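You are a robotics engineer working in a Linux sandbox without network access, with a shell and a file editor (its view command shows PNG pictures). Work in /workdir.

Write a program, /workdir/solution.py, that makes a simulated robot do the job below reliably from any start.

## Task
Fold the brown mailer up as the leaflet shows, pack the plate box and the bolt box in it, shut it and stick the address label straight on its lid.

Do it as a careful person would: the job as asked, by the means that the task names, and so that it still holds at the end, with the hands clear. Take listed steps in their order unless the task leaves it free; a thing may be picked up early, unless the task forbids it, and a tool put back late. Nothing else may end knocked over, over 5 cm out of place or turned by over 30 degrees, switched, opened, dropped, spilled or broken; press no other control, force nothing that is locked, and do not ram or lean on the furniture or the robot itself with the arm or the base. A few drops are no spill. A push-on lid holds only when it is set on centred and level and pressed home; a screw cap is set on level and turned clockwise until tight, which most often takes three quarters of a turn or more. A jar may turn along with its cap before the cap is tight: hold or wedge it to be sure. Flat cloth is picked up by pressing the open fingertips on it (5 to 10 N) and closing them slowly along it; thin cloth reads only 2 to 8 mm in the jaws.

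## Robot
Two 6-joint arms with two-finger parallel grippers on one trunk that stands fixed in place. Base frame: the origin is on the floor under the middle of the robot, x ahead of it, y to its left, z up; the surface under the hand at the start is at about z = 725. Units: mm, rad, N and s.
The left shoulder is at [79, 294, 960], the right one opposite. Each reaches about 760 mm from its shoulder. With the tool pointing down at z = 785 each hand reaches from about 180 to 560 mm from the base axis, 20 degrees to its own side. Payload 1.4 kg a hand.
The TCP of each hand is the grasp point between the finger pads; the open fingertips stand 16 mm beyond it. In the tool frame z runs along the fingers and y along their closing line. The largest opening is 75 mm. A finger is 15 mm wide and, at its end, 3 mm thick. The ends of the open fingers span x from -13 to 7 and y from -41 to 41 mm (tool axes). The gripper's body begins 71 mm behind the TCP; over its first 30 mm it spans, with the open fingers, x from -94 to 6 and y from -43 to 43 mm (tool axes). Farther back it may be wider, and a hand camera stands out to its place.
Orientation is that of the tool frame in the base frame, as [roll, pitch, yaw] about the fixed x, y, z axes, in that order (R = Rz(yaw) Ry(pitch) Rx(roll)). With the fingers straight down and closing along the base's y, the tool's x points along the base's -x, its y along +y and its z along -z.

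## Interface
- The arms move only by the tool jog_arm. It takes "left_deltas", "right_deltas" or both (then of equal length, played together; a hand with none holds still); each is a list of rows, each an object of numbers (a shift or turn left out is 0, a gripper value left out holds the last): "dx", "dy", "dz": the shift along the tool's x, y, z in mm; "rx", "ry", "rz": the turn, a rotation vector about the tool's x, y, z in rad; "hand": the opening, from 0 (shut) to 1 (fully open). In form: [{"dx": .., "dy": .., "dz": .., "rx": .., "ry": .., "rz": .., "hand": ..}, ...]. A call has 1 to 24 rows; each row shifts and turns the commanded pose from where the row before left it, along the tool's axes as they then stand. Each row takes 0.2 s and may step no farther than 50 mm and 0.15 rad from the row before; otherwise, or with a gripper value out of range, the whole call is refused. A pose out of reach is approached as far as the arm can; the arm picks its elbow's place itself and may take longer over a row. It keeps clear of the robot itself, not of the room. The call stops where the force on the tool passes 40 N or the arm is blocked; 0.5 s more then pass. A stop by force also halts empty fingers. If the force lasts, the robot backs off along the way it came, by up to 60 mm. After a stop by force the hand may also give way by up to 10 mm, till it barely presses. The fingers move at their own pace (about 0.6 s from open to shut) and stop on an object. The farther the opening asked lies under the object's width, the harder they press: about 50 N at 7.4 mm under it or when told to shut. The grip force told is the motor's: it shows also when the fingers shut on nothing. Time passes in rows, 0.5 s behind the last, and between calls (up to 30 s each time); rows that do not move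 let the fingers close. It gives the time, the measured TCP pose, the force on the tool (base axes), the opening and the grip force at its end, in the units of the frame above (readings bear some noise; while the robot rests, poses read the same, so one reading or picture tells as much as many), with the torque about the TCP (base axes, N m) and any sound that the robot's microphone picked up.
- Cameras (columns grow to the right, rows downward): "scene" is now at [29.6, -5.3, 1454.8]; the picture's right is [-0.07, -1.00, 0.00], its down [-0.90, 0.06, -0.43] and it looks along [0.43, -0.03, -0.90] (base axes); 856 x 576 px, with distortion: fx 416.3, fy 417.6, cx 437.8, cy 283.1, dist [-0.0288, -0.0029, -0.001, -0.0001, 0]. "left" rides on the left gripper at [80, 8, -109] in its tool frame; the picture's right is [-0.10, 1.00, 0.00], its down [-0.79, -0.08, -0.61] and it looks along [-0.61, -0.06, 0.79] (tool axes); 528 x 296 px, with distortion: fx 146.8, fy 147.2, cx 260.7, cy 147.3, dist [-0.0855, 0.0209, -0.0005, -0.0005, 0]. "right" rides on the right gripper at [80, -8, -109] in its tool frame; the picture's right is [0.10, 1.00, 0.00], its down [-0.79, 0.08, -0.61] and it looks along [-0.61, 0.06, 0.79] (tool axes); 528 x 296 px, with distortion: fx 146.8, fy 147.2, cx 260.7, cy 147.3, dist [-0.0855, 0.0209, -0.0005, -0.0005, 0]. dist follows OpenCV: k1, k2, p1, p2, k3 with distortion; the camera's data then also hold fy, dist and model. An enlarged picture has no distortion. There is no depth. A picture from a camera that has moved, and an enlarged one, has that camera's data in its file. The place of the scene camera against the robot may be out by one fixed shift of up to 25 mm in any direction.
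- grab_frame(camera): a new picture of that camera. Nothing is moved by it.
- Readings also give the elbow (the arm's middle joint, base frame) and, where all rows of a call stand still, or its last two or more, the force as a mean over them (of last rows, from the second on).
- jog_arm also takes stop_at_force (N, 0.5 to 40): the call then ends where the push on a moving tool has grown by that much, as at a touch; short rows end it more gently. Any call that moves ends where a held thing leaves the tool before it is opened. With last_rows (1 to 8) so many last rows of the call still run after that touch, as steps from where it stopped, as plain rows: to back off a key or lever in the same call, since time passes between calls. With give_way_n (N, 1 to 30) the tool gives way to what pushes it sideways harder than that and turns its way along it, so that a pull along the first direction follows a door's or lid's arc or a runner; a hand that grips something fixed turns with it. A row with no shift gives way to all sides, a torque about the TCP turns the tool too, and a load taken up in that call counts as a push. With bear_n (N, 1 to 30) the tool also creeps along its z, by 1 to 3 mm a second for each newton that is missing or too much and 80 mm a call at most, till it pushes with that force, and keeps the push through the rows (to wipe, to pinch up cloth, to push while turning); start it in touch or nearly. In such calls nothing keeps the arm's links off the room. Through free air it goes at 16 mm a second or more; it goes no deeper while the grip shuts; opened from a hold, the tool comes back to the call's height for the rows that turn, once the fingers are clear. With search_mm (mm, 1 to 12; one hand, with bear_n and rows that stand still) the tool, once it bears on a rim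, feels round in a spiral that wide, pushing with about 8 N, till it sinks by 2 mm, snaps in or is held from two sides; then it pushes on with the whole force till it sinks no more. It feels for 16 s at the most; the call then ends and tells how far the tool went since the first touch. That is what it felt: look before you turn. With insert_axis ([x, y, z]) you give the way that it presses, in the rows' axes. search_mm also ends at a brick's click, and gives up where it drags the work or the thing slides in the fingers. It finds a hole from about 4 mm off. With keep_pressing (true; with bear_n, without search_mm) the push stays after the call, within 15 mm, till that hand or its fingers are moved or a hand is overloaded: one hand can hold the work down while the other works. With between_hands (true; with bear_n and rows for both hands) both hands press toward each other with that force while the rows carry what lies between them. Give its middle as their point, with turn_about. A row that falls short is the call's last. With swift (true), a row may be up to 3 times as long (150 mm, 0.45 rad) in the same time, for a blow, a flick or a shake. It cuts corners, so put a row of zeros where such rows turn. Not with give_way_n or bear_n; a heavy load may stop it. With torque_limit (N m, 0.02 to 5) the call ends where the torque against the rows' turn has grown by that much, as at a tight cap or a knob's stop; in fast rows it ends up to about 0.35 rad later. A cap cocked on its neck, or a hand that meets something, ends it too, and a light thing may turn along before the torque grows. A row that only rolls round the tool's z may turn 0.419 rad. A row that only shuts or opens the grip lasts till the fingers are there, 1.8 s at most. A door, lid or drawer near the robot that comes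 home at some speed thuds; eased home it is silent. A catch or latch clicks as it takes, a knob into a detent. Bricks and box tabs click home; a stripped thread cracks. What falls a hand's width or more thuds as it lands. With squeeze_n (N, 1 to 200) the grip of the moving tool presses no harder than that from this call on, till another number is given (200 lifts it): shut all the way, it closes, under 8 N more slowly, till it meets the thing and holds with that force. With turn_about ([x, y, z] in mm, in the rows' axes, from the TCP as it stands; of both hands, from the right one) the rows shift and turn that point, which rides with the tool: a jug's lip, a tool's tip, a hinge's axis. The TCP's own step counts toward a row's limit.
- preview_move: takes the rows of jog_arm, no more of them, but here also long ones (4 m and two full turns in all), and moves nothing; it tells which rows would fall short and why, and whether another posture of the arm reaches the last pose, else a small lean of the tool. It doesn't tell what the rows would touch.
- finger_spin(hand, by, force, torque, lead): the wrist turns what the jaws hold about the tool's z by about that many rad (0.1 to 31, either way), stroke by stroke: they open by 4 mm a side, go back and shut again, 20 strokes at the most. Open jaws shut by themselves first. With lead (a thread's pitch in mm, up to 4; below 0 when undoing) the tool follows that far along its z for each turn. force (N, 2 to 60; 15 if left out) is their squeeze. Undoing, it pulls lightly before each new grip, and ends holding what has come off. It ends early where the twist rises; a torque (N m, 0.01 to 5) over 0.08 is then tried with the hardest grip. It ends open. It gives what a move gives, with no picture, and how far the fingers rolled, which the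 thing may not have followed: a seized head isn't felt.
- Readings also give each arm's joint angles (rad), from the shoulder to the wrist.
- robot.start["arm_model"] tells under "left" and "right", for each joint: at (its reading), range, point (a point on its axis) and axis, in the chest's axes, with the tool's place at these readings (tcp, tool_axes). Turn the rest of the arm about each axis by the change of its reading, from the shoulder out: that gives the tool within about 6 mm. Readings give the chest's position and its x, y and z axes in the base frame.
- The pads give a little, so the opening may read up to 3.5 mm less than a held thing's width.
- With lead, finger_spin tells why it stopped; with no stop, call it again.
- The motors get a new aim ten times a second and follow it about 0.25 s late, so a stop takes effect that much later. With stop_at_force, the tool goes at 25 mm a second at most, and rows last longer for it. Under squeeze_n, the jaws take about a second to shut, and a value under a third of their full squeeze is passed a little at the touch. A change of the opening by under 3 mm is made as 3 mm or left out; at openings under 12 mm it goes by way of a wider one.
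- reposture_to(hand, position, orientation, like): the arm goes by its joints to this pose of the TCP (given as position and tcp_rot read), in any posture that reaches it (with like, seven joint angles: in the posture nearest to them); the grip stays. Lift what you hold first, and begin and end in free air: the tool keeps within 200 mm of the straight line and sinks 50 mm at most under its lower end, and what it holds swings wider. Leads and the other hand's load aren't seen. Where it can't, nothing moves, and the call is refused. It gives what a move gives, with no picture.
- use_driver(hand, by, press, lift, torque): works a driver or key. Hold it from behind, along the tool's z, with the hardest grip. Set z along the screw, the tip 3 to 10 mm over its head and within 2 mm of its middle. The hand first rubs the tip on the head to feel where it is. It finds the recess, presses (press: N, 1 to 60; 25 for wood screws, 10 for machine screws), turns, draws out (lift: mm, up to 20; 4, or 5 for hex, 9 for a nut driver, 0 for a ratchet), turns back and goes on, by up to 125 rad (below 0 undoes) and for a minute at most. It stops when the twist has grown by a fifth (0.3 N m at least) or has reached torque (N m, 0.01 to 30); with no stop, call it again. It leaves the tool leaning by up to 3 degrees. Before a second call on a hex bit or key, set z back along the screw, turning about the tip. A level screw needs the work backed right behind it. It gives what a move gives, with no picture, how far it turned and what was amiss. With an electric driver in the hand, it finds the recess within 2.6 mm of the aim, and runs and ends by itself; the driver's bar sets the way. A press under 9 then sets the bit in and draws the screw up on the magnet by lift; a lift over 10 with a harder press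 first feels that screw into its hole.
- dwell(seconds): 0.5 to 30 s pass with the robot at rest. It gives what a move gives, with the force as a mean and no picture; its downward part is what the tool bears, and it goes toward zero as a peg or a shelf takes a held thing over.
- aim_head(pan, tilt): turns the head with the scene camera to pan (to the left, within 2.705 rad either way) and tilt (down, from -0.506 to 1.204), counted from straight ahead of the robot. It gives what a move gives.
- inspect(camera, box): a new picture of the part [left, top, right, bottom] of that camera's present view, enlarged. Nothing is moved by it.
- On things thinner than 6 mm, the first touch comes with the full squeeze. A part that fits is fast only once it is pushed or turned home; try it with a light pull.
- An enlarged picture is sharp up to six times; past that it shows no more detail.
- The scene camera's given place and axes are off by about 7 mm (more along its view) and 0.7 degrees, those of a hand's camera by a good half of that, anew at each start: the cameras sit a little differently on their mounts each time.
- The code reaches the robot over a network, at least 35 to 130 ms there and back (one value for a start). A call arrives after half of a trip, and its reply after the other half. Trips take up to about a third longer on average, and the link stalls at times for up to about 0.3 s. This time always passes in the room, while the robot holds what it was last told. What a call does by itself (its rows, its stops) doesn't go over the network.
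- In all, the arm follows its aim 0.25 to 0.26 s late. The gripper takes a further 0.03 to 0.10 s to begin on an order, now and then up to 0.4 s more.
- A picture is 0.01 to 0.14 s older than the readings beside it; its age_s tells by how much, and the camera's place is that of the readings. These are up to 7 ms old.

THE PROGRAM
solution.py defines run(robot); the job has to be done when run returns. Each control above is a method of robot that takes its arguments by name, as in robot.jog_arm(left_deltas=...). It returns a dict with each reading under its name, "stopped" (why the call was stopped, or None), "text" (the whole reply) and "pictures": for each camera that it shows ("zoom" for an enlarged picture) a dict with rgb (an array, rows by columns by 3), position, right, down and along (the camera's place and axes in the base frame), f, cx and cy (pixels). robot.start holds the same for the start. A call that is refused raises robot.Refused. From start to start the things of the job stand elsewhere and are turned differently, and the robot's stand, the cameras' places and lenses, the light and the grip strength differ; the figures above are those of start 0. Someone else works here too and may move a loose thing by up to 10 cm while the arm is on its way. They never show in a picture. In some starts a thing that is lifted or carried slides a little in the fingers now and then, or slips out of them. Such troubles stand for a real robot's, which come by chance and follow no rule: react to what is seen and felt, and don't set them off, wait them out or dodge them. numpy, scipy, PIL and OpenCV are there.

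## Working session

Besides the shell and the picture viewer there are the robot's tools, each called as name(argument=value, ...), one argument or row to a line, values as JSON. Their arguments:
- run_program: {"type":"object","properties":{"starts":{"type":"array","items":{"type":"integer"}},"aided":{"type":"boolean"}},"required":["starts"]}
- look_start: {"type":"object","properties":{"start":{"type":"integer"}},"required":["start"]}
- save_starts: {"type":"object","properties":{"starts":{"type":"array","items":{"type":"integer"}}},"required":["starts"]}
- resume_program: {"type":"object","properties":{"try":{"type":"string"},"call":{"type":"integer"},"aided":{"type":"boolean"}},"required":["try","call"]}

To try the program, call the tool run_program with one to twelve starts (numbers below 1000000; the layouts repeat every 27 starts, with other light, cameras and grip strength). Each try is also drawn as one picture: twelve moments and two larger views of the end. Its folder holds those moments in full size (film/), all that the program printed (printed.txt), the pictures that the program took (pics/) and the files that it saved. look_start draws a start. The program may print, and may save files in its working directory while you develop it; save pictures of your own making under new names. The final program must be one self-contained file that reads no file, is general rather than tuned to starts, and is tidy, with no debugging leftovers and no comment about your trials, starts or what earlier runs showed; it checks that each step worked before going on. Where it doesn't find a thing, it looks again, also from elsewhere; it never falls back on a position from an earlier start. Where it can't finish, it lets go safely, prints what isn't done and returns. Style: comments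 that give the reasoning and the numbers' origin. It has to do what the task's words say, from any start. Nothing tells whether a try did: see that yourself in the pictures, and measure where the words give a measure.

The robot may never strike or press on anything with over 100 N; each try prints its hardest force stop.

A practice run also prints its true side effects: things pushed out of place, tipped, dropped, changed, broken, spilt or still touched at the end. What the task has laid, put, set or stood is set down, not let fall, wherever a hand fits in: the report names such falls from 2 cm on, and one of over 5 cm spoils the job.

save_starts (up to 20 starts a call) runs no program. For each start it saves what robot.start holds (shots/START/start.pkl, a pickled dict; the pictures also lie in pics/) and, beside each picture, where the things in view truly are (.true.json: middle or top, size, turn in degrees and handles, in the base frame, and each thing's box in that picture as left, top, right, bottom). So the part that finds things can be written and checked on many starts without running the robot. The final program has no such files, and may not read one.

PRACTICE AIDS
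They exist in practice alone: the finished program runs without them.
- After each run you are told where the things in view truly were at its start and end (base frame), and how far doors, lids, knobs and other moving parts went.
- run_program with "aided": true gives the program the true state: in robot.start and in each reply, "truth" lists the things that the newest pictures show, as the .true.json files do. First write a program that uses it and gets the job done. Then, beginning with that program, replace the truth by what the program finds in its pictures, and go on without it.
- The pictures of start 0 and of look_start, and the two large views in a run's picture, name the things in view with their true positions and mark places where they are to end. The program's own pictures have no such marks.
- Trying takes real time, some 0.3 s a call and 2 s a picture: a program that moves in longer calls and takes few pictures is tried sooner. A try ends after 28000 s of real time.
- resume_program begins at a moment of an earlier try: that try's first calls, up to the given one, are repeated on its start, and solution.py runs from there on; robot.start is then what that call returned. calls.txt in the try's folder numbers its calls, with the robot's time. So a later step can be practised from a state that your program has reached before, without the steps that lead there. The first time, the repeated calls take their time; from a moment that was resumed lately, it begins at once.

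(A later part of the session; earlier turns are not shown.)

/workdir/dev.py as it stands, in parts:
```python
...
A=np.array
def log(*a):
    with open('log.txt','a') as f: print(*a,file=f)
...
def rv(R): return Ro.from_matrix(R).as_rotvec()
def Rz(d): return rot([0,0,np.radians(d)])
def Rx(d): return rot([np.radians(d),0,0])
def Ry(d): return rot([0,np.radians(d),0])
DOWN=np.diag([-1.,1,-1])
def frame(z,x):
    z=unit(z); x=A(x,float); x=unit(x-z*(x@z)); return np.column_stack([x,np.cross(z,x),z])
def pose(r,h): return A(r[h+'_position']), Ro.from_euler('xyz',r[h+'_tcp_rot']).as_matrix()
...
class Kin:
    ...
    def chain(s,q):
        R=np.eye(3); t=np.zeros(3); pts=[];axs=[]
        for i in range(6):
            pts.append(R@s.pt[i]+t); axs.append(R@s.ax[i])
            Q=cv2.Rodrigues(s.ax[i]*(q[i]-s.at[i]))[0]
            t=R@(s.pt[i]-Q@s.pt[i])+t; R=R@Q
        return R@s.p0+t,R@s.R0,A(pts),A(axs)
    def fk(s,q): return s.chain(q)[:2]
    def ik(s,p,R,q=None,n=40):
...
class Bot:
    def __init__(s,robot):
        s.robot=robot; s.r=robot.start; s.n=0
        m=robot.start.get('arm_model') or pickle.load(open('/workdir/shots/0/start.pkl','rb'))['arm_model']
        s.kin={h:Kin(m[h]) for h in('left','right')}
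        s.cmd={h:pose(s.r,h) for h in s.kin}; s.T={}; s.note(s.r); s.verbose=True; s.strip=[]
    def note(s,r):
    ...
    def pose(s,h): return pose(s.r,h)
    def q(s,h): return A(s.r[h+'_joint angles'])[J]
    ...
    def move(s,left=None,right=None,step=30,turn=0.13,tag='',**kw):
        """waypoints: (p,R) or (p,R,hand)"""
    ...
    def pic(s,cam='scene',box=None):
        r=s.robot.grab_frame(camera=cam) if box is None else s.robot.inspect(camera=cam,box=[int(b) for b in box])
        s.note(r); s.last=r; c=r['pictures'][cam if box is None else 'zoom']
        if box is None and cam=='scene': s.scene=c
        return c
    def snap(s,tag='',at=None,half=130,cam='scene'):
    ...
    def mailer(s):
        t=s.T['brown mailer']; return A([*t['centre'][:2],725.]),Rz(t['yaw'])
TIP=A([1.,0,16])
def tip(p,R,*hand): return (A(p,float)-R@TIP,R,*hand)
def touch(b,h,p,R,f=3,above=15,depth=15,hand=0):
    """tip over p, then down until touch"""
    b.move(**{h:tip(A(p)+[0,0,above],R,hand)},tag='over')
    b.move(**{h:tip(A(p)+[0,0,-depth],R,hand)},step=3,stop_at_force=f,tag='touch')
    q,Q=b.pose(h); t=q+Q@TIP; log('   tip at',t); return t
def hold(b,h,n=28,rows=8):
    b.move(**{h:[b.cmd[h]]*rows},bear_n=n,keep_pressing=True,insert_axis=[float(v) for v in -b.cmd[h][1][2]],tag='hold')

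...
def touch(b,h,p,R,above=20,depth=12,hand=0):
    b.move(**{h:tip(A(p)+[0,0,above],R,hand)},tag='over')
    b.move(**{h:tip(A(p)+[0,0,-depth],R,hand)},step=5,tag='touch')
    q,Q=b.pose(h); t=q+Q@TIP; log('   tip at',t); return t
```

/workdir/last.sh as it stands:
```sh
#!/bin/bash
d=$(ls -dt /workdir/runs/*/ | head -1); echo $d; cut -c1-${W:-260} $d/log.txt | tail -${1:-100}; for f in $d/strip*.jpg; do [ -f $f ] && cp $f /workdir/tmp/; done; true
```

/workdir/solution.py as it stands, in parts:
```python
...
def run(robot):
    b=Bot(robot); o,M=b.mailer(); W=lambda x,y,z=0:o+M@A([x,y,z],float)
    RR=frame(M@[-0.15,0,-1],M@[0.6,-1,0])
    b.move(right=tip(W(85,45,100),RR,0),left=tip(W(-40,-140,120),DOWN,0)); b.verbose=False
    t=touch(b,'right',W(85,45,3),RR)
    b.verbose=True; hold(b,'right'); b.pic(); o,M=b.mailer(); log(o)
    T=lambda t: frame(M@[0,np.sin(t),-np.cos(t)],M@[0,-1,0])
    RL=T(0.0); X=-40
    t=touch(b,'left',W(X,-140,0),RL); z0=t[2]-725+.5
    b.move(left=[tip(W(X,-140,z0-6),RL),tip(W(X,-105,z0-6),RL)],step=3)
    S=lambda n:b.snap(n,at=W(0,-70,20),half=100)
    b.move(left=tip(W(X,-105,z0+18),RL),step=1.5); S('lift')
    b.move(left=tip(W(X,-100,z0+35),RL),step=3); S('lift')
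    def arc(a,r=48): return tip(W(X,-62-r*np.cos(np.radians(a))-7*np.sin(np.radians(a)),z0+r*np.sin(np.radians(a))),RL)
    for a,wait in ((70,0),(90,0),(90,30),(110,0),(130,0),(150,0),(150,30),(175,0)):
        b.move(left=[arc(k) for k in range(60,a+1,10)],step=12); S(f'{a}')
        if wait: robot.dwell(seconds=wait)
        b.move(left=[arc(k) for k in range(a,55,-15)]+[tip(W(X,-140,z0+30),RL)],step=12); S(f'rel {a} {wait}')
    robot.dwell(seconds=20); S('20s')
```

run_program(
  starts=[10],
  aided=true,
)

```text
start 10: the program ran to its end; ended at 153 s after 48 calls; force stops 0; side effects: kit box is still touched; picture: runs/014_start10/film.png
truly, at the start (base frame, mm): brown mailer middle [394.0, 21.0, 726.0], turned -90.0 degrees; plate box middle [336.0, 366.0, 735.0], turned -179.0 degrees; brown mailer inside top [398.0, 21.0, 728.0], turned -90.0 degrees; bolt box middle [536.0, 351.0, 734.0], turned 176.0 degrees; address label middle [570.0, -256.0, 800.0], turned -124.0 degrees; brown mailer left inner wall middle [394.0, 230.0, 726.0], turned to 0.0 degrees (shut 90.0, open 0.0); brown mailer left wall top middle [394.0, 196.0, 726.0], turned to 0.0 degrees (shut 90.0, open 0.0); brown mailer left outer wall middle [394.0, 161.0, 726.0], turned to 0.0 degrees (shut 90.0, open 0.0); brown mailer right front ear middle [302.0, -111.0, 726.0], turned to -0.0 degrees (shut 90.0, open 0.0); brown mailer front wall middle [301.0, 21.0, 726.0], turned to 0.0 degrees (shut 90.0, open 0.0); brown mailer left front ear middle [302.0, 153.0, 726.0], turned to -0.0 degrees (shut 90.0, open 0.0); brown mailer left back ear middle [486.0, 153.0, 726.0], turned to 0.0 degrees (shut 90.0, open 0.0); brown mailer right outer wall middle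 [394.0, -119.0, 726.0], turned to 0.0 degrees (shut 90.0, open 0.0); brown mailer right wall top middle [393.0, -154.0, 726.0], turned to 0.0 degrees (shut 90.0, open 0.0); brown mailer right inner wall middle [393.0, -188.0, 726.0], turned to 0.0 degrees (shut 90.0, open 0.0); brown mailer right back ear middle [485.0, -112.0, 726.0], turned to 0.0 degrees (shut 90.0, open 0.0)
truly, at the end (base frame, mm): brown mailer middle [395.0, 22.0, 726.0], turned -90.0 degrees; plate box middle [336.0, 366.0, 735.0], turned -179.0 degrees; brown mailer inside top [399.0, 22.0, 728.0], turned -90.0 degrees; bolt box middle [536.0, 351.0, 734.0], turned 176.0 degrees; address label middle [570.0, -256.0, 800.0], turned -124.0 degrees; brown mailer right back ear middle [487.0, -110.0, 726.0], turned to 0.0 degrees (shut 90.0, open 0.0); brown mailer right outer wall middle [395.0, -118.0, 727.0], turned to 0.0 degrees (shut 90.0, open 0.0); brown mailer front wall middle [302.0, 22.0, 727.0], turned to -0.0 degrees (shut 90.0, open 0.0); brown mailer back wall middle [488.0, 22.0, 726.0], turned to 0.0 degrees (shut 90.0, open 0.0); brown mailer right wall top middle [395.0, -153.0, 727.0], turned to -0.0 degrees (shut 90.0, open 0.0); brown mailer left front ear middle [303.0, 154.0, 727.0], turned to -0.0 degrees (shut 90.0, open 0.0); brown mailer right inner wall middle [395.0, -187.0, 727.0], turned to -0.0 degrees (shut 90.0, open 0.0); brown mailer right lid wing middle [580.0, -98.0, 726.0], turned to 0.0 degrees (shut 90.0, open 0.0); brown mailer right front ear middle [303.0, -111.0, 727.0], turned to 0.0 degrees (shut 90.0, open 0.0); brown mailer lid middle [579.0, 22.0, 727.0], turned to -0.0 degrees (shut 90.0, open 0.0); brown mailer left outer wall middle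 [394.0, 162.0, 727.0], turned to -0.0 degrees (shut 90.0, open 0.0)
truly, parts that move: brown mailer left inner wall turns from 90 (shut) to 0 (open) degrees: 0 at the start, 0 to 0 on the way, 0 at the end; brown mailer left wall top turns from 90 (shut) to 0 (open) degrees: 0 at the start, 0 to 0 on the way, -0 at the end; brown mailer left outer wall turns from 90 (shut) to 0 (open) degrees: 0 at the start, 0 to 0 on the way, -0 at the end; brown mailer right front ear turns from 90 (shut) to 0 (open) degrees: -0 at the start, -0 to -0 on the way, 0 at the end; brown mailer front wall turns from 90 (shut) to 0 (open) degrees: 0 at the start, 0 to 0 on the way, -0 at the end; brown mailer left front ear turns from 90 (shut) to 0 (open) degrees: -0 at the start, -0 to -0 on the way, -0 at the end; brown mailer left back ear turns from 90 (shut) to 0 (open) degrees: 0 at the start, 0 to 0 on the way, -0 at the end; brown mailer right outer wall turns from 90 (shut) to 0 (open) degrees: 0 at the start, 0 to 0 on the way, 0 at the end
```

```bash
cd /workdir; ./last.sh
```

```text
/workdir/runs/014_start10/
3s  l [254.1  62.3 862.2] e[-0.9  1.3  1.2] F[0.  0.2 0.4] w0 r [437.7 -66.9 843.6] e[-2.2 -1.   2.7] F[-2.9 -1.5  0.1] w0
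   tip at [440.4 -63.4 728.8]
8s hold r [440.5 -64.1 741.8] e[0.6 1.8 9.9] F[-3.6 -2.9 14.8] w0
[394.  21. 725.]
10s over l [255.7  58.6 763.7] e[ 0.7 -2.4  2.7] F[-0.3 -0.2  0. ] w0
11s touch l [255.6  58.5 751.9] e[ 0.6 -2.5 22.9] F[-0.6  0.  -0.4] w0 left hand out of reach, approached as far as the arm can: row 4 (row 4: the arm would meet the robot's body; short by 5.0 mm and 0.0 rad)
   tip at [254.6  58.3 735.9]
15s  l [288.3  59.4 750.1] e[-1.7 -1.6  3.7] F[-0.5  0.9  0.6] w0
19s  l [287.4  61.9 769.5] e[-2.6  0.9 -0.9] F[0.4 0.4 0.1] w0
  SNAP 0 lift | [394.0, 21.0, 726.0] yaw -90.0 tilt 0
21s  l [291.4  60.9 787.4] e[-3.6 -0.1 -0. ] F[-0.2  0.5 -0.7] w0
  SNAP 1 lift | [394.0, 21.0, 726.0] yaw -90.0 tilt 0
22s  l [308.3  59.2 800.3] e[-1.7 -1.8  2.8] F[0.5 0.2 0.1] w0
  SNAP 2 70 | [394.0, 21.0, 726.0] yaw -90.0 tilt 0
24s  l [254.7  61.  783.4] e[-0.3  0.   1. ] F[ 1.5 -0.6 -0.7] w0
  SNAP 3 rel 70 0 | [394.0, 21.0, 726.0] yaw -90.0 tilt 0
26s  l [323.   59.7 803.1] e[-3.  -1.3  2.7] F[-0.6  0.6 -0.6] w0
  SNAP 4 90 | [394.0, 21.0, 726.0] yaw -90.0 tilt 0
29s  l [254.   61.1 784.5] e[-1.   0.1  2.1] F[ 1.2 -0.4 -0.5] w0
  SNAP 5 rel 90 0 | [394.0, 21.0, 726.0] yaw -90.0 tilt 0
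31s  l [323.8  59.3 803.1] e[-2.2 -1.7  2.7] F[-2.8  0.7  0.2] w0
  SNAP 6 90 | [394.0, 21.0, 726.0] yaw -90.0 tilt 0
64s  l [253.9  60.9 783.4] e[-1.1 -0.1  1. ] F[ 1.2 -1.2 -0.4] w0
  SNAP 7 rel 90 30 | [394.0, 21.0, 726.0] yaw -90.0 tilt 0
67s  l [341.6  59.2 801.1] e[-1.2 -1.8  3.6] F[-1.2  1.  -0.5] w0
  SNAP 8 110 | [394.0, 21.0, 726.0] yaw -90.0 tilt 0
70s  l [254.7  60.2 783.8] e[-0.3 -0.8  1.4] F[ 1.7 -0.4 -0.7] w0
  SNAP 9 rel 110 0 | [394.0, 21.0, 726.0] yaw -90.0 tilt 0
74s  l [356.5  59.7 793.1] e[-2.  -1.3  3.9] F[-1.8  0.6  0.8] w0
  SNAP 10 130 | [394.0, 21.0, 726.0] yaw -90.0 tilt 0
77s  l [254.5  61.7 784.3] e[-0.5  0.7  1.9] F[ 1.5 -1.4 -0.7] w0
  SNAP 11 rel 130 0 | [394.0, 21.0, 726.0] yaw -90.0 tilt 0
81s  l [369.3  59.8 778.8] e[-1.8 -1.2  2.4] F[-1.   1.4  0.4] w0
  SNAP 12 150 | [394.0, 21.0, 726.0] yaw -90.0 tilt 0
85s  l [254.7  61.7 784.6] e[-0.3  0.7  2.2] F[ 0.3 -0.2  0.1] w0
  SNAP 13 rel 150 0 | [394.0, 21.0, 726.0] yaw -90.0 tilt 0
89s  l [368.2  60.8 779.5] e[-2.9 -0.2  3.1] F[-3.1  0.8  0.6] w0
  SNAP 14 150 | [394.0, 22.0, 726.0] yaw -90.0 tilt 0
123s  l [254.4  61.4 784.7] e[-0.6  0.4  2.3] F[ 0.5 -0.6 -0.7] w0
  SNAP 15 rel 150 30 | [395.0, 22.0, 726.0] yaw -90.0 tilt 0
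127s  l [377.   60.5 763.8] e[-2.1 -0.5  3.1] F[-0.7  0.3  0.5] w0
  SNAP 16 175 | [395.0, 22.0, 726.0] yaw -90.0 tilt 0
132s  l [254.3  61.6 784. ] e[-0.7  0.6  1.6] F[ 1.6 -0.6  0.1] w0
  SNAP 17 rel 175 0 | [395.0, 22.0, 726.0] yaw -90.0 tilt 0
  SNAP 18 20s | [395.0, 22.0, 726.0] yaw -90.0 tilt 0
```

```bash
cd /workdir
python3 - <<'E'
s=open('solution.py').read()
s=s.replace("    RR=frame(","""    p0,R0=b.pose('left')
    def ok(p,R):
        p,R=tip(p,R); q=p+[0,0,60]
        r1=dict(zip(('dx','dy','dz','rx','ry','rz'),map(float,np.r_[R0.T@(q-p0),rv(R0.T@R)])))
        r2=dict(zip(('dx','dy','dz'),map(float,R.T@(p-q))))
        t=robot.preview_move(left_deltas=[r1,r2])['text']
        return 'B' if 'body' in t else 'J' if 'joint' in t and 'short' in t else '?' if 'short' in t else '.'
    for n,R in(('down',DOWN),('cam left',Rz(-90)@DOWN),('fwd .4',Ry(-23)@DOWN),('back .4',Ry(23)@DOWN)):
        for z in(725,710): log(n,z,''.join(ok(A([x,60,z]),R) for x in range(230,351,15)))
    RR=frame(""",1)
s=s.replace("b.verbose=True; hold","hold").replace("    def arc","    b.verbose=False\n    def arc").replace("    RL=T(0.0)","    b.verbose=True; RL=T(0.0)")
open('solution.py','w').write(s)
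E
```

```text
(no output)
```

run_program(
  starts=[25],
  aided=true,
)

```text
start 25: the program ran to its end; ended at 157 s after 120 calls; force stops 0; side effects: none; picture: runs/015_start25/film.png
truly, at the start (base frame, mm): brown mailer middle [445.0, 136.0, 726.0], turned -92.0 degrees; plate box middle [441.0, 571.0, 735.0], turned -131.0 degrees; brown mailer inside top [449.0, 136.0, 728.0], turned -92.0 degrees; bolt box middle [590.0, 327.0, 734.0], turned -3.0 degrees; address label middle [565.0, -279.0, 800.0], turned -70.0 degrees; brown mailer left front ear middle [358.0, 272.0, 726.0], turned to -0.0 degrees (shut 90.0, open 0.0); brown mailer right front ear middle [348.0, 7.0, 726.0], turned to -0.0 degrees (shut 90.0, open 0.0); brown mailer front wall middle [352.0, 139.0, 726.0], turned to 0.0 degrees (shut 90.0, open 0.0); brown mailer left outer wall middle [450.0, 276.0, 726.0], turned to 0.0 degrees (shut 90.0, open 0.0); brown mailer left wall top middle [451.0, 311.0, 726.0], turned to 0.0 degrees (shut 90.0, open 0.0); brown mailer right outer wall middle [439.0, -4.0, 726.0], turned to 0.0 degrees (shut 90.0, open 0.0); brown mailer right wall top middle [438.0, -39.0, 726.0], turned to 0.0 degrees (shut 90.0, open 0.0); brown mailer left inner wall middle [452.0, 345.0, 726.0], turned to 0.0 degrees (shut 90.0, open 0.0); brown mailer right inner wall middle [437.0, -73.0, 726.0], turned to 0.0 degrees (shut 90.0, open 0.0); brown mailer left back ear middle [541.0, 265.0, 726.0], turned to 0.0 degrees (shut 90.0, open 0.0); brown mailer right back ear middle [531.0, 0.0, 726.0], turned to 0.0 degrees (shut 90.0, open 0.0)
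truly, at the end (base frame, mm): brown mailer middle [460.0, 134.0, 727.0], turned -93.0 degrees; plate box middle [441.0, 571.0, 735.0], turned -131.0 degrees; brown mailer inside top [464.0, 134.0, 728.0], turned -93.0 degrees; bolt box middle [590.0, 327.0, 734.0], turned -3.0 degrees; address label middle [565.0, -279.0, 800.0], turned -70.0 degrees; brown mailer right outer wall middle [452.0, -6.0, 727.0], turned to -0.0 degrees (shut 90.0, open 0.0); brown mailer front wall middle [367.0, 139.0, 727.0], turned to 0.0 degrees (shut 90.0, open 0.0); brown mailer right front ear middle [361.0, 7.0, 727.0], turned to 0.0 degrees (shut 90.0, open 0.0); brown mailer right wall top middle [450.0, -40.0, 727.0], turned to 0.0 degrees (shut 90.0, open 0.0); brown mailer left front ear middle [375.0, 271.0, 727.0], turned to 0.0 degrees (shut 90.0, open 0.0); brown mailer right inner wall middle [449.0, -75.0, 727.0], turned to 0.0 degrees (shut 90.0, open 0.0); brown mailer right back ear middle [544.0, -3.0, 727.0], turned to 0.0 degrees (shut 90.0, open 0.0); brown mailer back wall middle [553.0, 129.0, 727.0], turned to -0.0 degrees (shut 90.0, open 0.0); brown mailer left outer wall middle [467.0, 274.0, 727.0], turned to -0.0 degrees (shut 90.0, open 0.0); brown mailer left wall top middle [469.0, 309.0, 727.0], turned to 0.0 degrees (shut 90.0, open 0.0); brown mailer right lid wing middle [639.0, 4.0, 727.0], turned to 0.0 degrees (shut 90.0, open 0.0)
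truly, parts that move: brown mailer left front ear turns from 90 (shut) to 0 (open) degrees: -0 at the start, -0 to -0 on the way, 0 at the end; brown mailer right front ear turns from 90 (shut) to 0 (open) degrees: -0 at the start, -0 to -0 on the way, 0 at the end; brown mailer front wall turns from 90 (shut) to 0 (open) degrees: 0 at the start, 0 to 0 on the way, 0 at the end; brown mailer left outer wall turns from 90 (shut) to 0 (open) degrees: 0 at the start, 0 to 0 on the way, -0 at the end; brown mailer left wall top turns from 90 (shut) to 0 (open) degrees: 0 at the start, 0 to 0 on the way, 0 at the end; brown mailer right outer wall turns from 90 (shut) to 0 (open) degrees: 0 at the start, 0 to 0 on the way, -0 at the end; brown mailer right wall top turns from 90 (shut) to 0 (open) degrees: 0 at the start, 0 to 0 on the way, 0 at the end; brown mailer left inner wall turns from 90 (shut) to 0 (open) degrees: 0 at the start, 0 to 0 on the way, 0 at the end
```

```bash
cd /workdir; ./last.sh
```

```text
/workdir/runs/015_start25/
down 725 ?????????
down 710 ?????????
cam left 725 ?????????
cam left 710 ?????????
fwd .4 725 ?????????
fwd .4 710 ?????????
back .4 725 ????????.
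back .4 710 ???????..
8s  l [307.5 197.8 880.7] e[ 0.  16.9 19.7] F[ 2.2 -1.3  1.5] w0 r [420.7  28.1 868.4] e[-67.1 -19.5  27.5] F[ 0.4  0.9 -0.4] w0 right hand out of reach, approached as far as the arm can: row 7 (row 7: joint 4 at its end (1 is at the shoulder); short by 18.0 m
9s over r [432.1  35.4 874. ] e[-55.7 -12.2 110.1] F[-0.6 -0.4 -0.2] w0 right hand out of reach, approached as far as the arm can: row 1 (row 1: joint 4 at its end (1 is at the shoulder); short by 17.0 mm and 0.017 rad)
11s touch r [433.2  29.5 834.5] e[-42.  -15.3  70.5] F[ 0.4  1.4 -0.2] w0 right hand out of reach, approached as far as the arm can: row 6 (row 6: joint 4 at its end (1 is at the shoulder); short by 6.0 mm and 0.0 rad)
   tip at [432.4  30.8 818.5]
[445. 136. 725.]
15s over l [307.6 180.6 761.4] e[ 0.1 -0.2  0.4] F[ 0.6 -1.3  0.9] w0
17s touch l [307.7 180.  739.3] e[ 0.2 -0.8 10.3] F[-1.2  1.7 12.1] w0
   tip at [306.7 180.1 723.3]
20s  l [311.1 182.5 739.4] e[-31.4   2.9   5.6] F[-4.9 -0.3  5. ] w0
24s  l [339.  177.2 752.9] e[-3.5 -2.4 -4.9] F[-1.   0.1 -0.7] w0
  SNAP 0 lift | [460.0, 134.0, 727.0] yaw -93.0 tilt 0
26s  l [343.9 177.  769. ] e[-3.6 -2.4 -5.8] F[-1.  -0.5  0. ] w0
  SNAP 1 lift | [460.0, 134.0, 727.0] yaw -93.0 tilt 0
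  SNAP 2 70 | [460.0, 134.0, 727.0] yaw -93.0 tilt 0
  SNAP 3 rel 70 0 | [460.0, 134.0, 727.0] yaw -93.0 tilt 0
  SNAP 4 90 | [460.0, 134.0, 727.0] yaw -93.0 tilt 0
  SNAP 5 rel 90 0 | [460.0, 134.0, 727.0] yaw -93.0 tilt 0
  SNAP 6 90 | [460.0, 134.0, 727.0] yaw -93.0 tilt 0
  SNAP 7 rel 90 30 | [460.0, 134.0, 727.0] yaw -93.0 tilt 0
  SNAP 8 110 | [460.0, 134.0, 727.0] yaw -93.0 tilt 0
  SNAP 9 rel 110 0 | [460.0, 134.0, 727.0] yaw -93.0 tilt 0
  SNAP 10 130 | [460.0, 134.0, 727.0] yaw -93.0 tilt 0
  SNAP 11 rel 130 0 | [460.0, 134.0, 727.0] yaw -93.0 tilt 0
  SNAP 12 150 | [460.0, 134.0, 727.0] yaw -93.0 tilt 0
  SNAP 13 rel 150 0 | [460.0, 134.0, 727.0] yaw -93.0 tilt 0
  SNAP 14 150 | [460.0, 134.0, 727.0] yaw -93.0 tilt 0
  SNAP 15 rel 150 30 | [460.0, 134.0, 727.0] yaw -93.0 tilt 0
  SNAP 16 175 | [460.0, 134.0, 727.0] yaw -93.0 tilt 0
  SNAP 17 rel 175 0 | [460.0, 134.0, 727.0] yaw -93.0 tilt 0
  SNAP 18 20s | [460.0, 134.0, 727.0] yaw -93.0 tilt 0
```

```bash
cd /workdir; cat > t1.py <<'E'
from dev import *
import glob
m=pickle.load(open('shots/0/start.pkl','rb'))['arm_model']; K={h:Kin(m[h]) for h in m}
k=K['left']
print('radial reach of tip from J1 axis (60,300); tilt>0 = pointing away from the shoulder; camera towards the shoulder')
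for t in (-45,-30,-15,0,15,30,45,60,75,90):
    s=f'{t:4d}'
    for z in (725,790,850,920):
        ok=[r for r in range(100,800,10) if k.ik(*tip([60+r,300,z],Ry(-t)@DOWN))[1]>0.03]
        s+=f'   z{z}: {min(ok) if ok else 0}-{max(ok) if ok else 0}'
    print(s)
# stiffness
X=[];Y=[]
for f in glob.glob('runs/*/data.txt'):
    for l in open(f):
        d=json.loads(l)
        if d['stop'] or 'bear_n' in d['kw']: continue
        for h in m:
            if h in d:
                e=d[h]; q=A(e['q']); qc=K[h].ik(A(e['p']),A(e['R']),q)[0]; qm=K[h].ik(A(e['rp']),Ro.from_euler('xyz',e['rr']).as_matrix(),q)[0]
                if np.linalg.norm(A(e['p'])-e['rp'])>40: continue
                a,B,pts,axs=K[h].chain(qm)
                tau=np.cross(axs,a-pts)@e['F']/1000+axs@e['T']
                X.append(qm-qc);Y.append(tau)
X=A(X);Y=A(Y); np.set_printoptions(precision=3)
for j in range(6): print(j+1,'k',X[:,j]@Y[:,j]/(X[:,j]@X[:,j]),'corr',np.corrcoef(X[:,j],Y[:,j])[0,1],'dq std',X[:,j].std(),np.abs(X[:,j]).max())
print(q-qm)
E
python3 t1.py
```

```text
radial reach of tip from J1 axis (60,300); tilt>0 = pointing away from the shoulder; camera towards the shoulder
 -45   z725: 100-270   z790: 100-240   z850: 100-200   z920: 0-0
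 -30   z725: 100-340   z790: 100-320   z850: 100-280   z920: 100-180
 -15   z725: 100-420   z790: 100-410   z850: 100-380   z920: 100-310
   0   z725: 100-490   z790: 100-480   z850: 100-460   z920: 100-420
  15   z725: 140-560   z790: 100-550   z850: 100-530   z920: 100-510
  30   z725: 210-620   z790: 170-620   z850: 100-610   z920: 100-580
  45   z725: 260-680   z790: 260-680   z850: 150-670   z920: 110-650
  60   z725: 360-730   z790: 320-730   z850: 300-730   z920: 190-720
  75   z725: 500-750   z790: 450-770   z850: 350-770   z920: 320-760
  90   z725: 620-750   z790: 590-770   z850: 550-790   z920: 450-790
1 k 2.8349233842590436 corr 0.09694519780730053 dq std 0.0073083723313766245 0.05164614796826794
2 k 3.2005945547179153 corr 0.11740501540259743 dq std 0.017014792091059504 0.07959860814692543
3 k 39.22851807396703 corr 0.6300755014027182 dq std 0.008421335726628862 0.021059457390239844
4 k 3.079792196415936 corr 0.10557782283009814 dq std 0.019583951432717683 0.10028870503586995
5 k 3.3414142090787764 corr 0.2023042707735987 dq std 0.004471351381719333 0.02618045259984636
6 k -0.6975987906298735 corr -0.17751032800560398 dq std 0.007734143324158707 0.05224339810823797
[ 0.001  0.001 -0.     0.002 -0.     0.   ]
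```

```bash
cd /workdir
python3 - <<'E'
s=open('dev.py').read()
s=s.replace("            if bad:\n","            if 'out of reach' in r['text'] and s.strict: raise RuntimeError('out of reach')\n            if bad:\n").replace("s.strip=[]","s.strip=[]; s.strict=True")
s+='''
def lean(h,p,deg,roll=0):
    """tool leaning away from its shoulder by deg; roll about own z"""
    a=np.degrees(np.arctan2(p[1]-(300 if h=='left' else -300),p[0]-60))
    return Rz(a)@Ry(-deg)@DOWN@Rz(roll)
'''
open('dev.py','w').write(s)
E
cat > solution.py <<'E'
import sys; sys.path.insert(0,'/workdir')
from dev import *
def run(robot):
    b=Bot(robot); o,M=b.mailer(); W=lambda x,y,z=0:o+M@A([x,y,z],float)
    RR=lean('right',W(85,45),20)
    b.move(right=tip(W(85,45,100),RR,0),left=tip(W(-40,-160,120),DOWN,0)); b.verbose=False
    t=touch(b,'left',W(-40,-160,0),DOWN)
    for d in ([0,0,-25],[15,0,-25],[-15,0,-25],[0,15,-25],[0,-15,-25],[0,0,-35],[20,20,-35],[-20,-20,-35],[0,0,-10]):
        b.move(left=[tip(t+d,DOWN)]*4,tag='cal')
    b.move(left=[tip(t+[0,0,-10],DOWN@Rz(20))]*4,tag='cal'); b.move(left=[tip(t+[0,0,-10],DOWN@Rx(10))]*4,tag='cal');b.move(left=[tip(t+[0,0,-10],DOWN@Ry(10))]*4,tag='cal')
    b.move(left=tip(W(-40,-160,40),DOWN,0))
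    t=touch(b,'right',W(85,45,3),RR)
    hold(b,'right'); b.pic(); o,M=b.mailer(); log(o)
    b.verbose=True
    RL=frame([0,0,-1],M@[0,-1,0]); X=-40
    t=touch(b,'left',W(X,-138,0),RL,depth=6); z0=t[2]-725+.5
    b.move(left=[tip(W(X,-138,z0-1),RL),tip(W(X,-100,z0-1),RL)],step=3)
    S=lambda n:b.snap(n,at=W(0,-70,20),half=100)
    b.move(left=tip(W(X,-100,z0+18),RL),step=1.5); S('lift')
    b.move(left=tip(W(X,-100,z0+35),RL),step=3); S('lift')
    b.verbose=False
    def arc(a,r=45): return tip(W(X,-62-r*np.cos(np.radians(a))-7*np.sin(np.radians(a)),z0+r*np.sin(np.radians(a))),Rz(0)@Ry(-10)@RL)
    for a,wait in ((70,0),(90,0),(90,30),(110,0),(130,0),(150,0),(150,30),(175,0)):
        b.move(left=[arc(k) for k in range(60,a+1,10)],step=12); S(f'{a}')
        if wait: robot.dwell(seconds=wait)
        b.move(left=[arc(k) for k in range(a,55,-15)]+[tip(W(X,-140,z0+22),RL)],step=12); S(f'rel {a} {wait}')
        b.move(left=tip(W(X,-100,z0+22),RL))
    robot.dwell(seconds=20); S('20s')
E
```

```text
(no output)
```

run_program(
  starts=[25],
  aided=true,
)

```text
start 25: the program ran to its end; ended at 175 s after 71 calls; force stops 0; side effects: kit box is still touched; picture: runs/016_start25/film.png
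truly, at the start (base frame, mm): brown mailer middle [445.0, 136.0, 726.0], turned -92.0 degrees; plate box middle [441.0, 571.0, 735.0], turned -131.0 degrees; brown mailer inside top [449.0, 136.0, 728.0], turned -92.0 degrees; bolt box middle [590.0, 327.0, 734.0], turned -3.0 degrees; address label middle [565.0, -279.0, 800.0], turned -70.0 degrees; brown mailer left front ear middle [358.0, 272.0, 726.0], turned to -0.0 degrees (shut 90.0, open 0.0); brown mailer right front ear middle [348.0, 7.0, 726.0], turned to -0.0 degrees (shut 90.0, open 0.0); brown mailer front wall middle [352.0, 139.0, 726.0], turned to 0.0 degrees (shut 90.0, open 0.0); brown mailer left outer wall middle [450.0, 276.0, 726.0], turned to 0.0 degrees (shut 90.0, open 0.0); brown mailer left wall top middle [451.0, 311.0, 726.0], turned to 0.0 degrees (shut 90.0, open 0.0); brown mailer right outer wall middle [439.0, -4.0, 726.0], turned to 0.0 degrees (shut 90.0, open 0.0); brown mailer right wall top middle [438.0, -39.0, 726.0], turned to 0.0 degrees (shut 90.0, open 0.0); brown mailer left inner wall middle [452.0, 345.0, 726.0], turned to 0.0 degrees (shut 90.0, open 0.0); brown mailer right inner wall middle [437.0, -73.0, 726.0], turned to 0.0 degrees (shut 90.0, open 0.0); brown mailer left back ear middle [541.0, 265.0, 726.0], turned to 0.0 degrees (shut 90.0, open 0.0); brown mailer right back ear middle [531.0, 0.0, 726.0], turned to 0.0 degrees (shut 90.0, open 0.0)
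truly, at the end (base frame, mm): brown mailer middle [471.0, 155.0, 726.0], turned -93.0 degrees; plate box middle [441.0, 571.0, 735.0], turned -131.0 degrees; brown mailer inside top [475.0, 155.0, 728.0], turned -93.0 degrees; bolt box middle [593.0, 335.0, 734.0], turned -6.0 degrees; address label middle [565.0, -279.0, 800.0], turned -70.0 degrees; brown mailer front wall middle [378.0, 160.0, 727.0], turned to 0.1 degrees (shut 90.0, open 0.0); brown mailer right back ear middle [555.0, 18.0, 727.0], turned to 0.0 degrees (shut 90.0, open 0.0); brown mailer right outer wall middle [463.0, 15.0, 727.0], turned to 0.0 degrees (shut 90.0, open 0.0); brown mailer back wall middle [564.0, 150.0, 726.0], turned to 0.0 degrees (shut 90.0, open 0.0); brown mailer right wall top middle [461.0, -20.0, 727.0], turned to -0.0 degrees (shut 90.0, open 0.0); brown mailer left front ear middle [386.0, 292.0, 727.0], turned to 0.0 degrees (shut 90.0, open 0.0); brown mailer right inner wall middle [459.0, -54.0, 727.0], turned to -0.0 degrees (shut 90.0, open 0.0); brown mailer right front ear middle [372.0, 28.0, 727.0], turned to 0.0 degrees (shut 90.0, open 0.0); brown mailer right lid wing middle [649.0, 25.0, 727.0], turned to 0.0 degrees (shut 90.0, open 0.0); brown mailer lid middle [655.0, 145.0, 727.0], turned to -0.0 degrees (shut 90.0, open 0.0); brown mailer left outer wall middle [478.0, 295.0, 727.0], turned to 0.0 degrees (shut 90.0, open 0.0)
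truly, parts that move: brown mailer left front ear turns from 90 (shut) to 0 (open) degrees: -0 at the start, -0 to -0 on the way, 0 at the end; brown mailer right front ear turns from 90 (shut) to 0 (open) degrees: -0 at the start, -0 to -0 on the way, 0 at the end; brown mailer front wall turns from 90 (shut) to 0 (open) degrees: 0 at the start, 0 to 0.1 on the way, 0.1 at the end; brown mailer left outer wall turns from 90 (shut) to 0 (open) degrees: 0 at the start, 0 to 0.1 on the way, 0 at the end; brown mailer left wall top turns from 90 (shut) to 0 (open) degrees: 0 at the start, 0 to 0 on the way, -0 at the end; brown mailer right outer wall turns from 90 (shut) to 0 (open) degrees: 0 at the start, 0 to 0 on the way, 0 at the end; brown mailer right wall top turns from 90 (shut) to 0 (open) degrees: 0 at the start, 0 to 0 on the way, -0 at the end; brown mailer left inner wall turns from 90 (shut) to 0 (open) degrees: 0 at the start, 0 to 0 on the way, 0 at the end
```

```bash
cd /workdir; ./last.sh; sed -i "s/'runs\/\*\/data.txt'/'runs\/016*\/data.txt'/; s/if d\['stop'\] or/if d['tag']!='cal' or/; s/^for t in (-45.*/for t in ():/; s/>40: continue/>60: continue/" t1.py; echo "print(np.c_[X,Y])" >> t1.py; python3 t1.py
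```

```text
/workdir/runs/016_start25/
2s  l [287.6 180.9 862.9] e[ 0.1 -0.7  1.9] F[ 0.5 -0.5  1.4] w0 r [480.5  45.8 843.8] e[-3.  -0.8  3.4] F[-4.6 -3.3 -0.3] w0
   tip at [287.8 179.5 723.3]
   tip at [487.8  51.4 727.5]
[453. 143. 725.]
32s over l [316.1 187.5 762.6] e[-1.4 -0.3  1.6] F[-0.9  0.3  0. ] w0
34s touch l [318.5 186.9 739.5] e[ 1.  -0.9  4.5] F[-0.3  0.4  5.1] w0
   tip at [317.5 186.9 723.5]
37s  l [338.9 189.9 740.7] e[-16.6   3.5   1.7] F[-2.8  0.7  0.1] w0
40s  l [353.3 185.6 755. ] e[-2.2 -0.8 -3. ] F[ 0.1 -0.6 -0.9] w0
  SNAP 0 lift | [468.0, 153.0, 726.0] yaw -93.0 tilt 0
42s  l [353.  186.4 771.8] e[-2.5 -0.  -3.2] F[-0.9  0.  -1.2] w0
  SNAP 1 lift | [468.0, 153.0, 726.0] yaw -93.0 tilt 0
  SNAP 2 70 | [468.0, 153.0, 726.0] yaw -93.0 tilt 0
  SNAP 3 rel 70 0 | [468.0, 153.0, 726.0] yaw -93.0 tilt 0
  SNAP 4 90 | [468.0, 153.0, 726.0] yaw -93.0 tilt 0
  SNAP 5 rel 90 0 | [468.0, 153.0, 726.0] yaw -93.0 tilt 0
  SNAP 6 90 | [468.0, 153.0, 726.0] yaw -93.0 tilt 0
  SNAP 7 rel 90 30 | [469.0, 154.0, 726.0] yaw -93.0 tilt 0
  SNAP 8 110 | [469.0, 154.0, 726.0] yaw -93.0 tilt 0
  SNAP 9 rel 110 0 | [469.0, 154.0, 726.0] yaw -93.0 tilt 0
  SNAP 10 130 | [469.0, 154.0, 726.0] yaw -93.0 tilt 0
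  SNAP 11 rel 130 0 | [469.0, 154.0, 726.0] yaw -93.0 tilt 0
  SNAP 12 150 | [469.0, 154.0, 726.0] yaw -93.0 tilt 0
  SNAP 13 rel 150 0 | [469.0, 154.0, 726.0] yaw -93.0 tilt 0
  SNAP 14 150 | [469.0, 154.0, 726.0] yaw -93.0 tilt 0
  SNAP 15 rel 150 30 | [470.0, 154.0, 726.0] yaw -93.0 tilt 0
  SNAP 16 175 | [470.0, 155.0, 726.0] yaw -93.0 tilt 0
  SNAP 17 rel 175 0 | [470.0, 155.0, 726.0] yaw -93.0 tilt 0
  SNAP 18 20s | [471.0, 155.0, 726.0] yaw -93.0 tilt 0
radial reach of tip from J1 axis (60,300); tilt>0 = pointing away from the shoulder; camera towards the shoulder
1 k 55.80089940547493 corr 0.9546737334292252 dq std 0.013004562436712762 0.034177265407307755
2 k 73.61623966165115 corr 0.9737029145639712 dq std 0.025684053817647885 0.10383946266356225
3 k 83.16068088712042 corr 0.9412538807456619 dq std 0.012841000364025412 0.044141561239535054
4 k 9.737572927091955 corr 0.8912954729967546 dq std 0.04661389775462397 0.16498951537282774
5 k 12.300880752522957 corr 0.9716469204682564 dq std 0.038931503697901146 0.09105004579701159
6 k 8.88982567206453 corr 0.9077872726158461 dq std 0.011259087072107496 0.027338353939851623
[ 0.001  0.001 -0.003  0.002  0.001  0.001]
[[-0.    -0.074 -0.019  0.108 -0.002 -0.001 -0.431 -5.202 -1.537  1.407 -0.027 -0.111]
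 [ 0.002 -0.063 -0.014  0.14  -0.02   0.003 -0.103 -4.553 -1.119  1.529 -0.273 -0.023]
 [-0.016 -0.07  -0.044  0.097  0.001 -0.015 -0.927 -6.284 -3.064  0.647  0.231 -0.103]
 [ 0.006 -0.069 -0.026  0.096 -0.054  0.008  0.324 -5.245 -1.983  1.017 -0.699  0.031]
 [-0.018 -0.073 -0.017  0.126  0.034 -0.014 -1.243 -5.284 -1.54   1.479  0.551 -0.25 ]
 [-0.    -0.095 -0.037  0.164 -0.005 -0.004 -0.623 -7.461 -3.292  1.26  -0.11  -0.117]
 [ 0.019 -0.09  -0.014  0.165 -0.091  0.017  0.558 -5.959 -1.93   1.604 -1.002  0.082]
 [-0.034 -0.104 -0.037  0.148  0.075 -0.027 -2.104 -7.976 -3.523  1.324  1.006 -0.257]
 [ 0.004 -0.036 -0.002  0.037  0.01   0.002  0.032 -1.518 -0.487  0.373 -0.112 -0.008]
 [-0.007 -0.034 -0.006  0.042  0.     0.005 -0.27  -1.81  -0.575  0.483  0.122 -0.038]
 [-0.    -0.029 -0.013  0.05  -0.    -0.002 -0.348 -2.126 -1.001  0.242 -0.057 -0.032]
 [-0.006 -0.025 -0.009  0.043 -0.01  -0.003 -0.297 -1.513 -0.284  0.658 -0.017 -0.037]]
```

```bash
cd /workdir
cat >> dev.py <<'E'
STIFF=A([80,80,80,10,10,10.])
def P(b,h,t,R,F=None,hand=None,at=TIP):
    """command that puts tool point `at` on t with attitude R while it exerts F there"""
    t=A(t,float); p=t-R@at
    if F is not None:
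        k=b.kin[h]; q=k.ik(p,R,b.q(h))[0]; a,B,pts,axs=k.chain(q)
        p,R=k.fk(q+np.cross(axs,t-pts)@A(F,float)/1000/STIFF)
    return (p,R) if hand is None else (p,R,hand)
Bot.P=P
def tipnow(b,h,at=TIP): p,R=b.pose(h); return p+R@at
Bot.tip=tipnow
def touch(b,h,p,R,above=20,depth=5,hand=0,f=2.5,at=TIP):
    p=A(p,float)
    b.move(**{h:b.P(h,p+[0,0,above],R,None,hand,at)},tag='over')
    b.move(**{h:[b.P(h,p+[0,0,-depth],R,None,hand,at),b.P(h,p+[0,0,-depth],R,[0,0,-f],hand,at)]},step=6,tag='touch')
    t=b.tip(h,at); log('   tip at',t,'want',p); return t
E
cat > solution.py <<'E'
import sys; sys.path.insert(0,'/workdir')
from dev import *
def run(robot):
    b=Bot(robot); o,M=b.mailer(); W=lambda x,y,z=0:o+M@A([x,y,z],float)
    RR=lean('right',W(85,45),20)
    b.move(right=tip(W(85,45,100),RR,0),left=tip(W(-40,-160,120),DOWN,0)); b.verbose=False
    th=touch(b,'right',W(85,45,3),RR); b.verbose=2
    H=lambda f=0: b.P('right',th,RR,M@[0,-f,-22])
    b.move(right=H(),step=10); b.pic(); o,M=b.mailer(); log(o,b.tip('right'))
    RL=frame([0,0,-1],M@[0,-1,0]); X=-40
    t=touch(b,'left',W(X,-136,0),RL); z0=t[2]-725
    L=lambda y,z,f=0,fz=0,R=RL: b.P('left',W(X,y,z0+z),R,M@[0,f,fz])
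    b.move(left=[L(-136,0,0,-1),L(-129,0,3,-1),L(-129,0,10,-1)],right=[H(),H(),H(5)],step=4)
    S=lambda n:b.snap(n,at=W(0,-70,20),half=100)
    def edge(a,f,R=RL):
        c,s=np.cos(np.radians(a)),np.sin(np.radians(a))
        return L(-62-62*c-5,62*s,f*c+0*s,-f*s+1.5,R)
    b.move(left=[edge(0,10),edge(10,10),edge(20,9)],step=2.5); S('lift')
    b.move(left=[edge(30,7),edge(45,4),edge(55,2)],right=H(),step=4); S('lift')
    b.verbose=False
    def arc(a,r=45): return tip(W(X,-62-r*np.cos(np.radians(a))-7*np.sin(np.radians(a)),z0+r*np.sin(np.radians(a))),Rz(0)@Ry(-10)@RL)
    for a,wait in ((70,0),(90,0),(90,30),(110,0),(130,0),(150,0),(150,30),(175,0)):
        b.move(left=[arc(k) for k in range(60,a+1,10)],step=12); S(f'{a}')
        if b.T['brown mailer front wall']['now']<20: return
        if wait: robot.dwell(seconds=wait)
        b.move(left=[arc(k) for k in range(a,55,-15)]+[tip(W(X,-140,z0+12),RL)],step=12); S(f'rel {a} {wait}')
        b.move(left=tip(W(X,-100,z0+12),RL))
    robot.dwell(seconds=20); S('20s')
E
```

```text
(no output)
```

run_program(
  starts=[25],
  aided=true,
)

```text
start 25: the program ran to its end; ended at 28 s after 15 calls; force stops 0; side effects: kit box is still touched; picture: runs/017_start25/film.png
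truly, at the start (base frame, mm): brown mailer middle [445.0, 136.0, 726.0], turned -92.0 degrees; plate box middle [441.0, 571.0, 735.0], turned -131.0 degrees; brown mailer inside top [449.0, 136.0, 728.0], turned -92.0 degrees; bolt box middle [590.0, 327.0, 734.0], turned -3.0 degrees; address label middle [565.0, -279.0, 800.0], turned -70.0 degrees; brown mailer left front ear middle [358.0, 272.0, 726.0], turned to -0.0 degrees (shut 90.0, open 0.0); brown mailer right front ear middle [348.0, 7.0, 726.0], turned to -0.0 degrees (shut 90.0, open 0.0); brown mailer front wall middle [352.0, 139.0, 726.0], turned to 0.0 degrees (shut 90.0, open 0.0); brown mailer left outer wall middle [450.0, 276.0, 726.0], turned to 0.0 degrees (shut 90.0, open 0.0); brown mailer left wall top middle [451.0, 311.0, 726.0], turned to 0.0 degrees (shut 90.0, open 0.0); brown mailer right outer wall middle [439.0, -4.0, 726.0], turned to 0.0 degrees (shut 90.0, open 0.0); brown mailer right wall top middle [438.0, -39.0, 726.0], turned to 0.0 degrees (shut 90.0, open 0.0); brown mailer left inner wall middle [452.0, 345.0, 726.0], turned to 0.0 degrees (shut 90.0, open 0.0); brown mailer right inner wall middle [437.0, -73.0, 726.0], turned to 0.0 degrees (shut 90.0, open 0.0); brown mailer left back ear middle [541.0, 265.0, 726.0], turned to 0.0 degrees (shut 90.0, open 0.0); brown mailer right back ear middle [531.0, 0.0, 726.0], turned to 0.0 degrees (shut 90.0, open 0.0)
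truly, at the end (base frame, mm): brown mailer middle [459.0, 141.0, 726.0], turned -100.0 degrees; plate box middle [441.0, 571.0, 735.0], turned -131.0 degrees; brown mailer inside top [463.0, 140.0, 728.0], turned -100.0 degrees; bolt box middle [599.0, 323.0, 734.0], turned -6.0 degrees; address label middle [565.0, -279.0, 800.0], turned -70.0 degrees; brown mailer front wall middle [368.0, 157.0, 727.0], turned to 0.4 degrees (shut 90.0, open 0.0); brown mailer right outer wall middle [435.0, 3.0, 727.0], turned to 0.0 degrees (shut 90.0, open 0.0); brown mailer right back ear middle [527.0, -5.0, 727.0], turned to 0.0 degrees (shut 90.0, open 0.0); brown mailer back wall middle [551.0, 125.0, 727.0], turned to 0.0 degrees (shut 90.0, open 0.0); brown mailer right wall top middle [429.0, -32.0, 727.0], turned to -0.0 degrees (shut 90.0, open 0.0); brown mailer left front ear middle [391.0, 287.0, 727.0], turned to 0.0 degrees (shut 90.0, open 0.0); brown mailer right inner wall middle [423.0, -65.0, 727.0], turned to -0.0 degrees (shut 90.0, open 0.0); brown mailer right front ear middle [346.0, 26.0, 727.0], turned to 0.0 degrees (shut 90.0, open 0.0); brown mailer right lid wing middle [621.0, -10.0, 727.0], turned to 0.0 degrees (shut 90.0, open 0.0); brown mailer lid middle [641.0, 109.0, 727.0], turned to -0.0 degrees (shut 90.0, open 0.0); brown mailer left outer wall middle [483.0, 279.0, 727.0], turned to 0.1 degrees (shut 90.0, open 0.0)
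truly, parts that move: brown mailer left front ear turns from 90 (shut) to 0 (open) degrees: -0 at the start, -0 to -0 on the way, 0 at the end; brown mailer right front ear turns from 90 (shut) to 0 (open) degrees: -0 at the start, -0 to -0 on the way, 0 at the end; brown mailer front wall turns from 90 (shut) to 0 (open) degrees: 0 at the start, 0 to 0.4 on the way, 0.4 at the end; brown mailer left outer wall turns from 90 (shut) to 0 (open) degrees: 0 at the start, 0 to 0.1 on the way, 0.1 at the end; brown mailer left wall top turns from 90 (shut) to 0 (open) degrees: 0 at the start, 0 to 0 on the way, 0 at the end; brown mailer right outer wall turns from 90 (shut) to 0 (open) degrees: 0 at the start, 0 to 0 on the way, 0 at the end; brown mailer right wall top turns from 90 (shut) to 0 (open) degrees: 0 at the start, 0 to 0 on the way, -0 at the end; brown mailer left inner wall turns from 90 (shut) to 0 (open) degrees: 0 at the start, 0 to 0 on the way, 0 at the end
```

```bash
cd /workdir; ./last.sh
```

```text
/workdir/runs/017_start25/
2s  l [287.6 180.9 862.9] e[ 0.1 -0.7  1.9] F[ 0.5 -0.5  1.4] w0 r [480.5  45.8 843.8] e[-3.  -0.8  3.4] F[-4.6 -3.3 -0.3] w0
   tip at [487.9  50.4 727.5] want [487.   49.5 728. ]
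9s  l [287.3 180.9 862.8] e[-0.2 -0.7  1.8] F[0.1 0.  0.4] w0 r [480.9  44.9 739. ] e[66.2 54.4 85.8] F[ 0.6 -0.3 21.7] w0
[445. 136. 725.] [484.2  47.6 723.5]
10s over l [309.3 180.1 761.7] e[-2.2 -0.6  0.7] F[-1.1 -0.4  0.4] w0 r [480.6  44.8 738.9] e[65.9 54.3 85.7] F[-0.5  0.5 20.8] w0
12s touch l [312.1 179.1 739.4] e[ 1.1 -2.5  6.3] F[0.1 1.2 5.8] w0 r [480.6  44.8 738.9] e[65.9 54.3 85.7] F[-0.2 -0.6 21.2] w0
   tip at [311.1 179.1 723.4] want [310.5 180.7 725. ]
17s  l [326.8 186.  740.9] e[-64.5  20.6 -10. ] F[-6.7  0.9  1.8] w0 r [477.8  45.1 737.1] e[92.1 58.2 85.2] F[ 1.5 -0.5 20.5] w0
19s  l [330.9 187.9 741.3] e[-74.8  25.5 -12.9] F[-6.9  2.3  3.6] w0 r [477.8  44.9 736.9] e[101.   59.1  85.4] F[ 2.6 -0.9 20.5] w0
22s  l [391.5 164.6 767.4] e[-2.6 -1.5 -2.7] F[ 0.6 -0.3  0.5] w0 r [478.5  45.2 737. ] e[101.7  59.4  85.5] F[ 3.4 -0.5 20.3] w0
  SNAP 0 lift | [459.0, 141.0, 726.0] yaw -100.0 tilt 0
26s  l [354.3 177.8 791.1] e[0.1 0.  0.6] F[-1.8  0.4 -0.3] w0 r [481.3  45.2 737.9] e[66.6 54.7 84.7] F[ 0.6  0.3 21.6] w0
  SNAP 1 lift | [459.0, 141.0, 726.0] yaw -100.0 tilt 0
  SNAP 2 70 | [459.0, 141.0, 726.0] yaw -100.0 tilt 0
```

```bash
cd /workdir
python3 - <<'E'
s=open('solution.py').read()
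s=s.replace("RR=lean('right',W(85,45),20)","RR=lean('right',W(40,45),20,0)").replace("tip(W(85,45,100),RR,0)","tip(W(40,45,100),RR,0)").replace("W(85,45,3)","W(40,45,3)").replace("X=-40","X=38").replace("b.verbose=2","b.verbose=True")
s=s.replace("L(-129,0,10,-1)]","L(-129,0,8,-1)]").replace("edge(0,10),edge(10,10),edge(20,9)","edge(0,8),edge(10,8),edge(20,7)").replace("edge(30,7)","edge(30,6)")
s=s.replace("    b.verbose=False\n    def arc","    b.move(right=[b.P('right',th,RR),b.P('right',th+[0,0,25],RR),b.P('right',W(190,20,40),RR)]); th=touch(b,'right',W(190,20,3),RR); b.move(right=H()); X=0\n    b.verbose=False\n    def arc")
open('solution.py','w').write(s)
E
```

```text
(no output)
```

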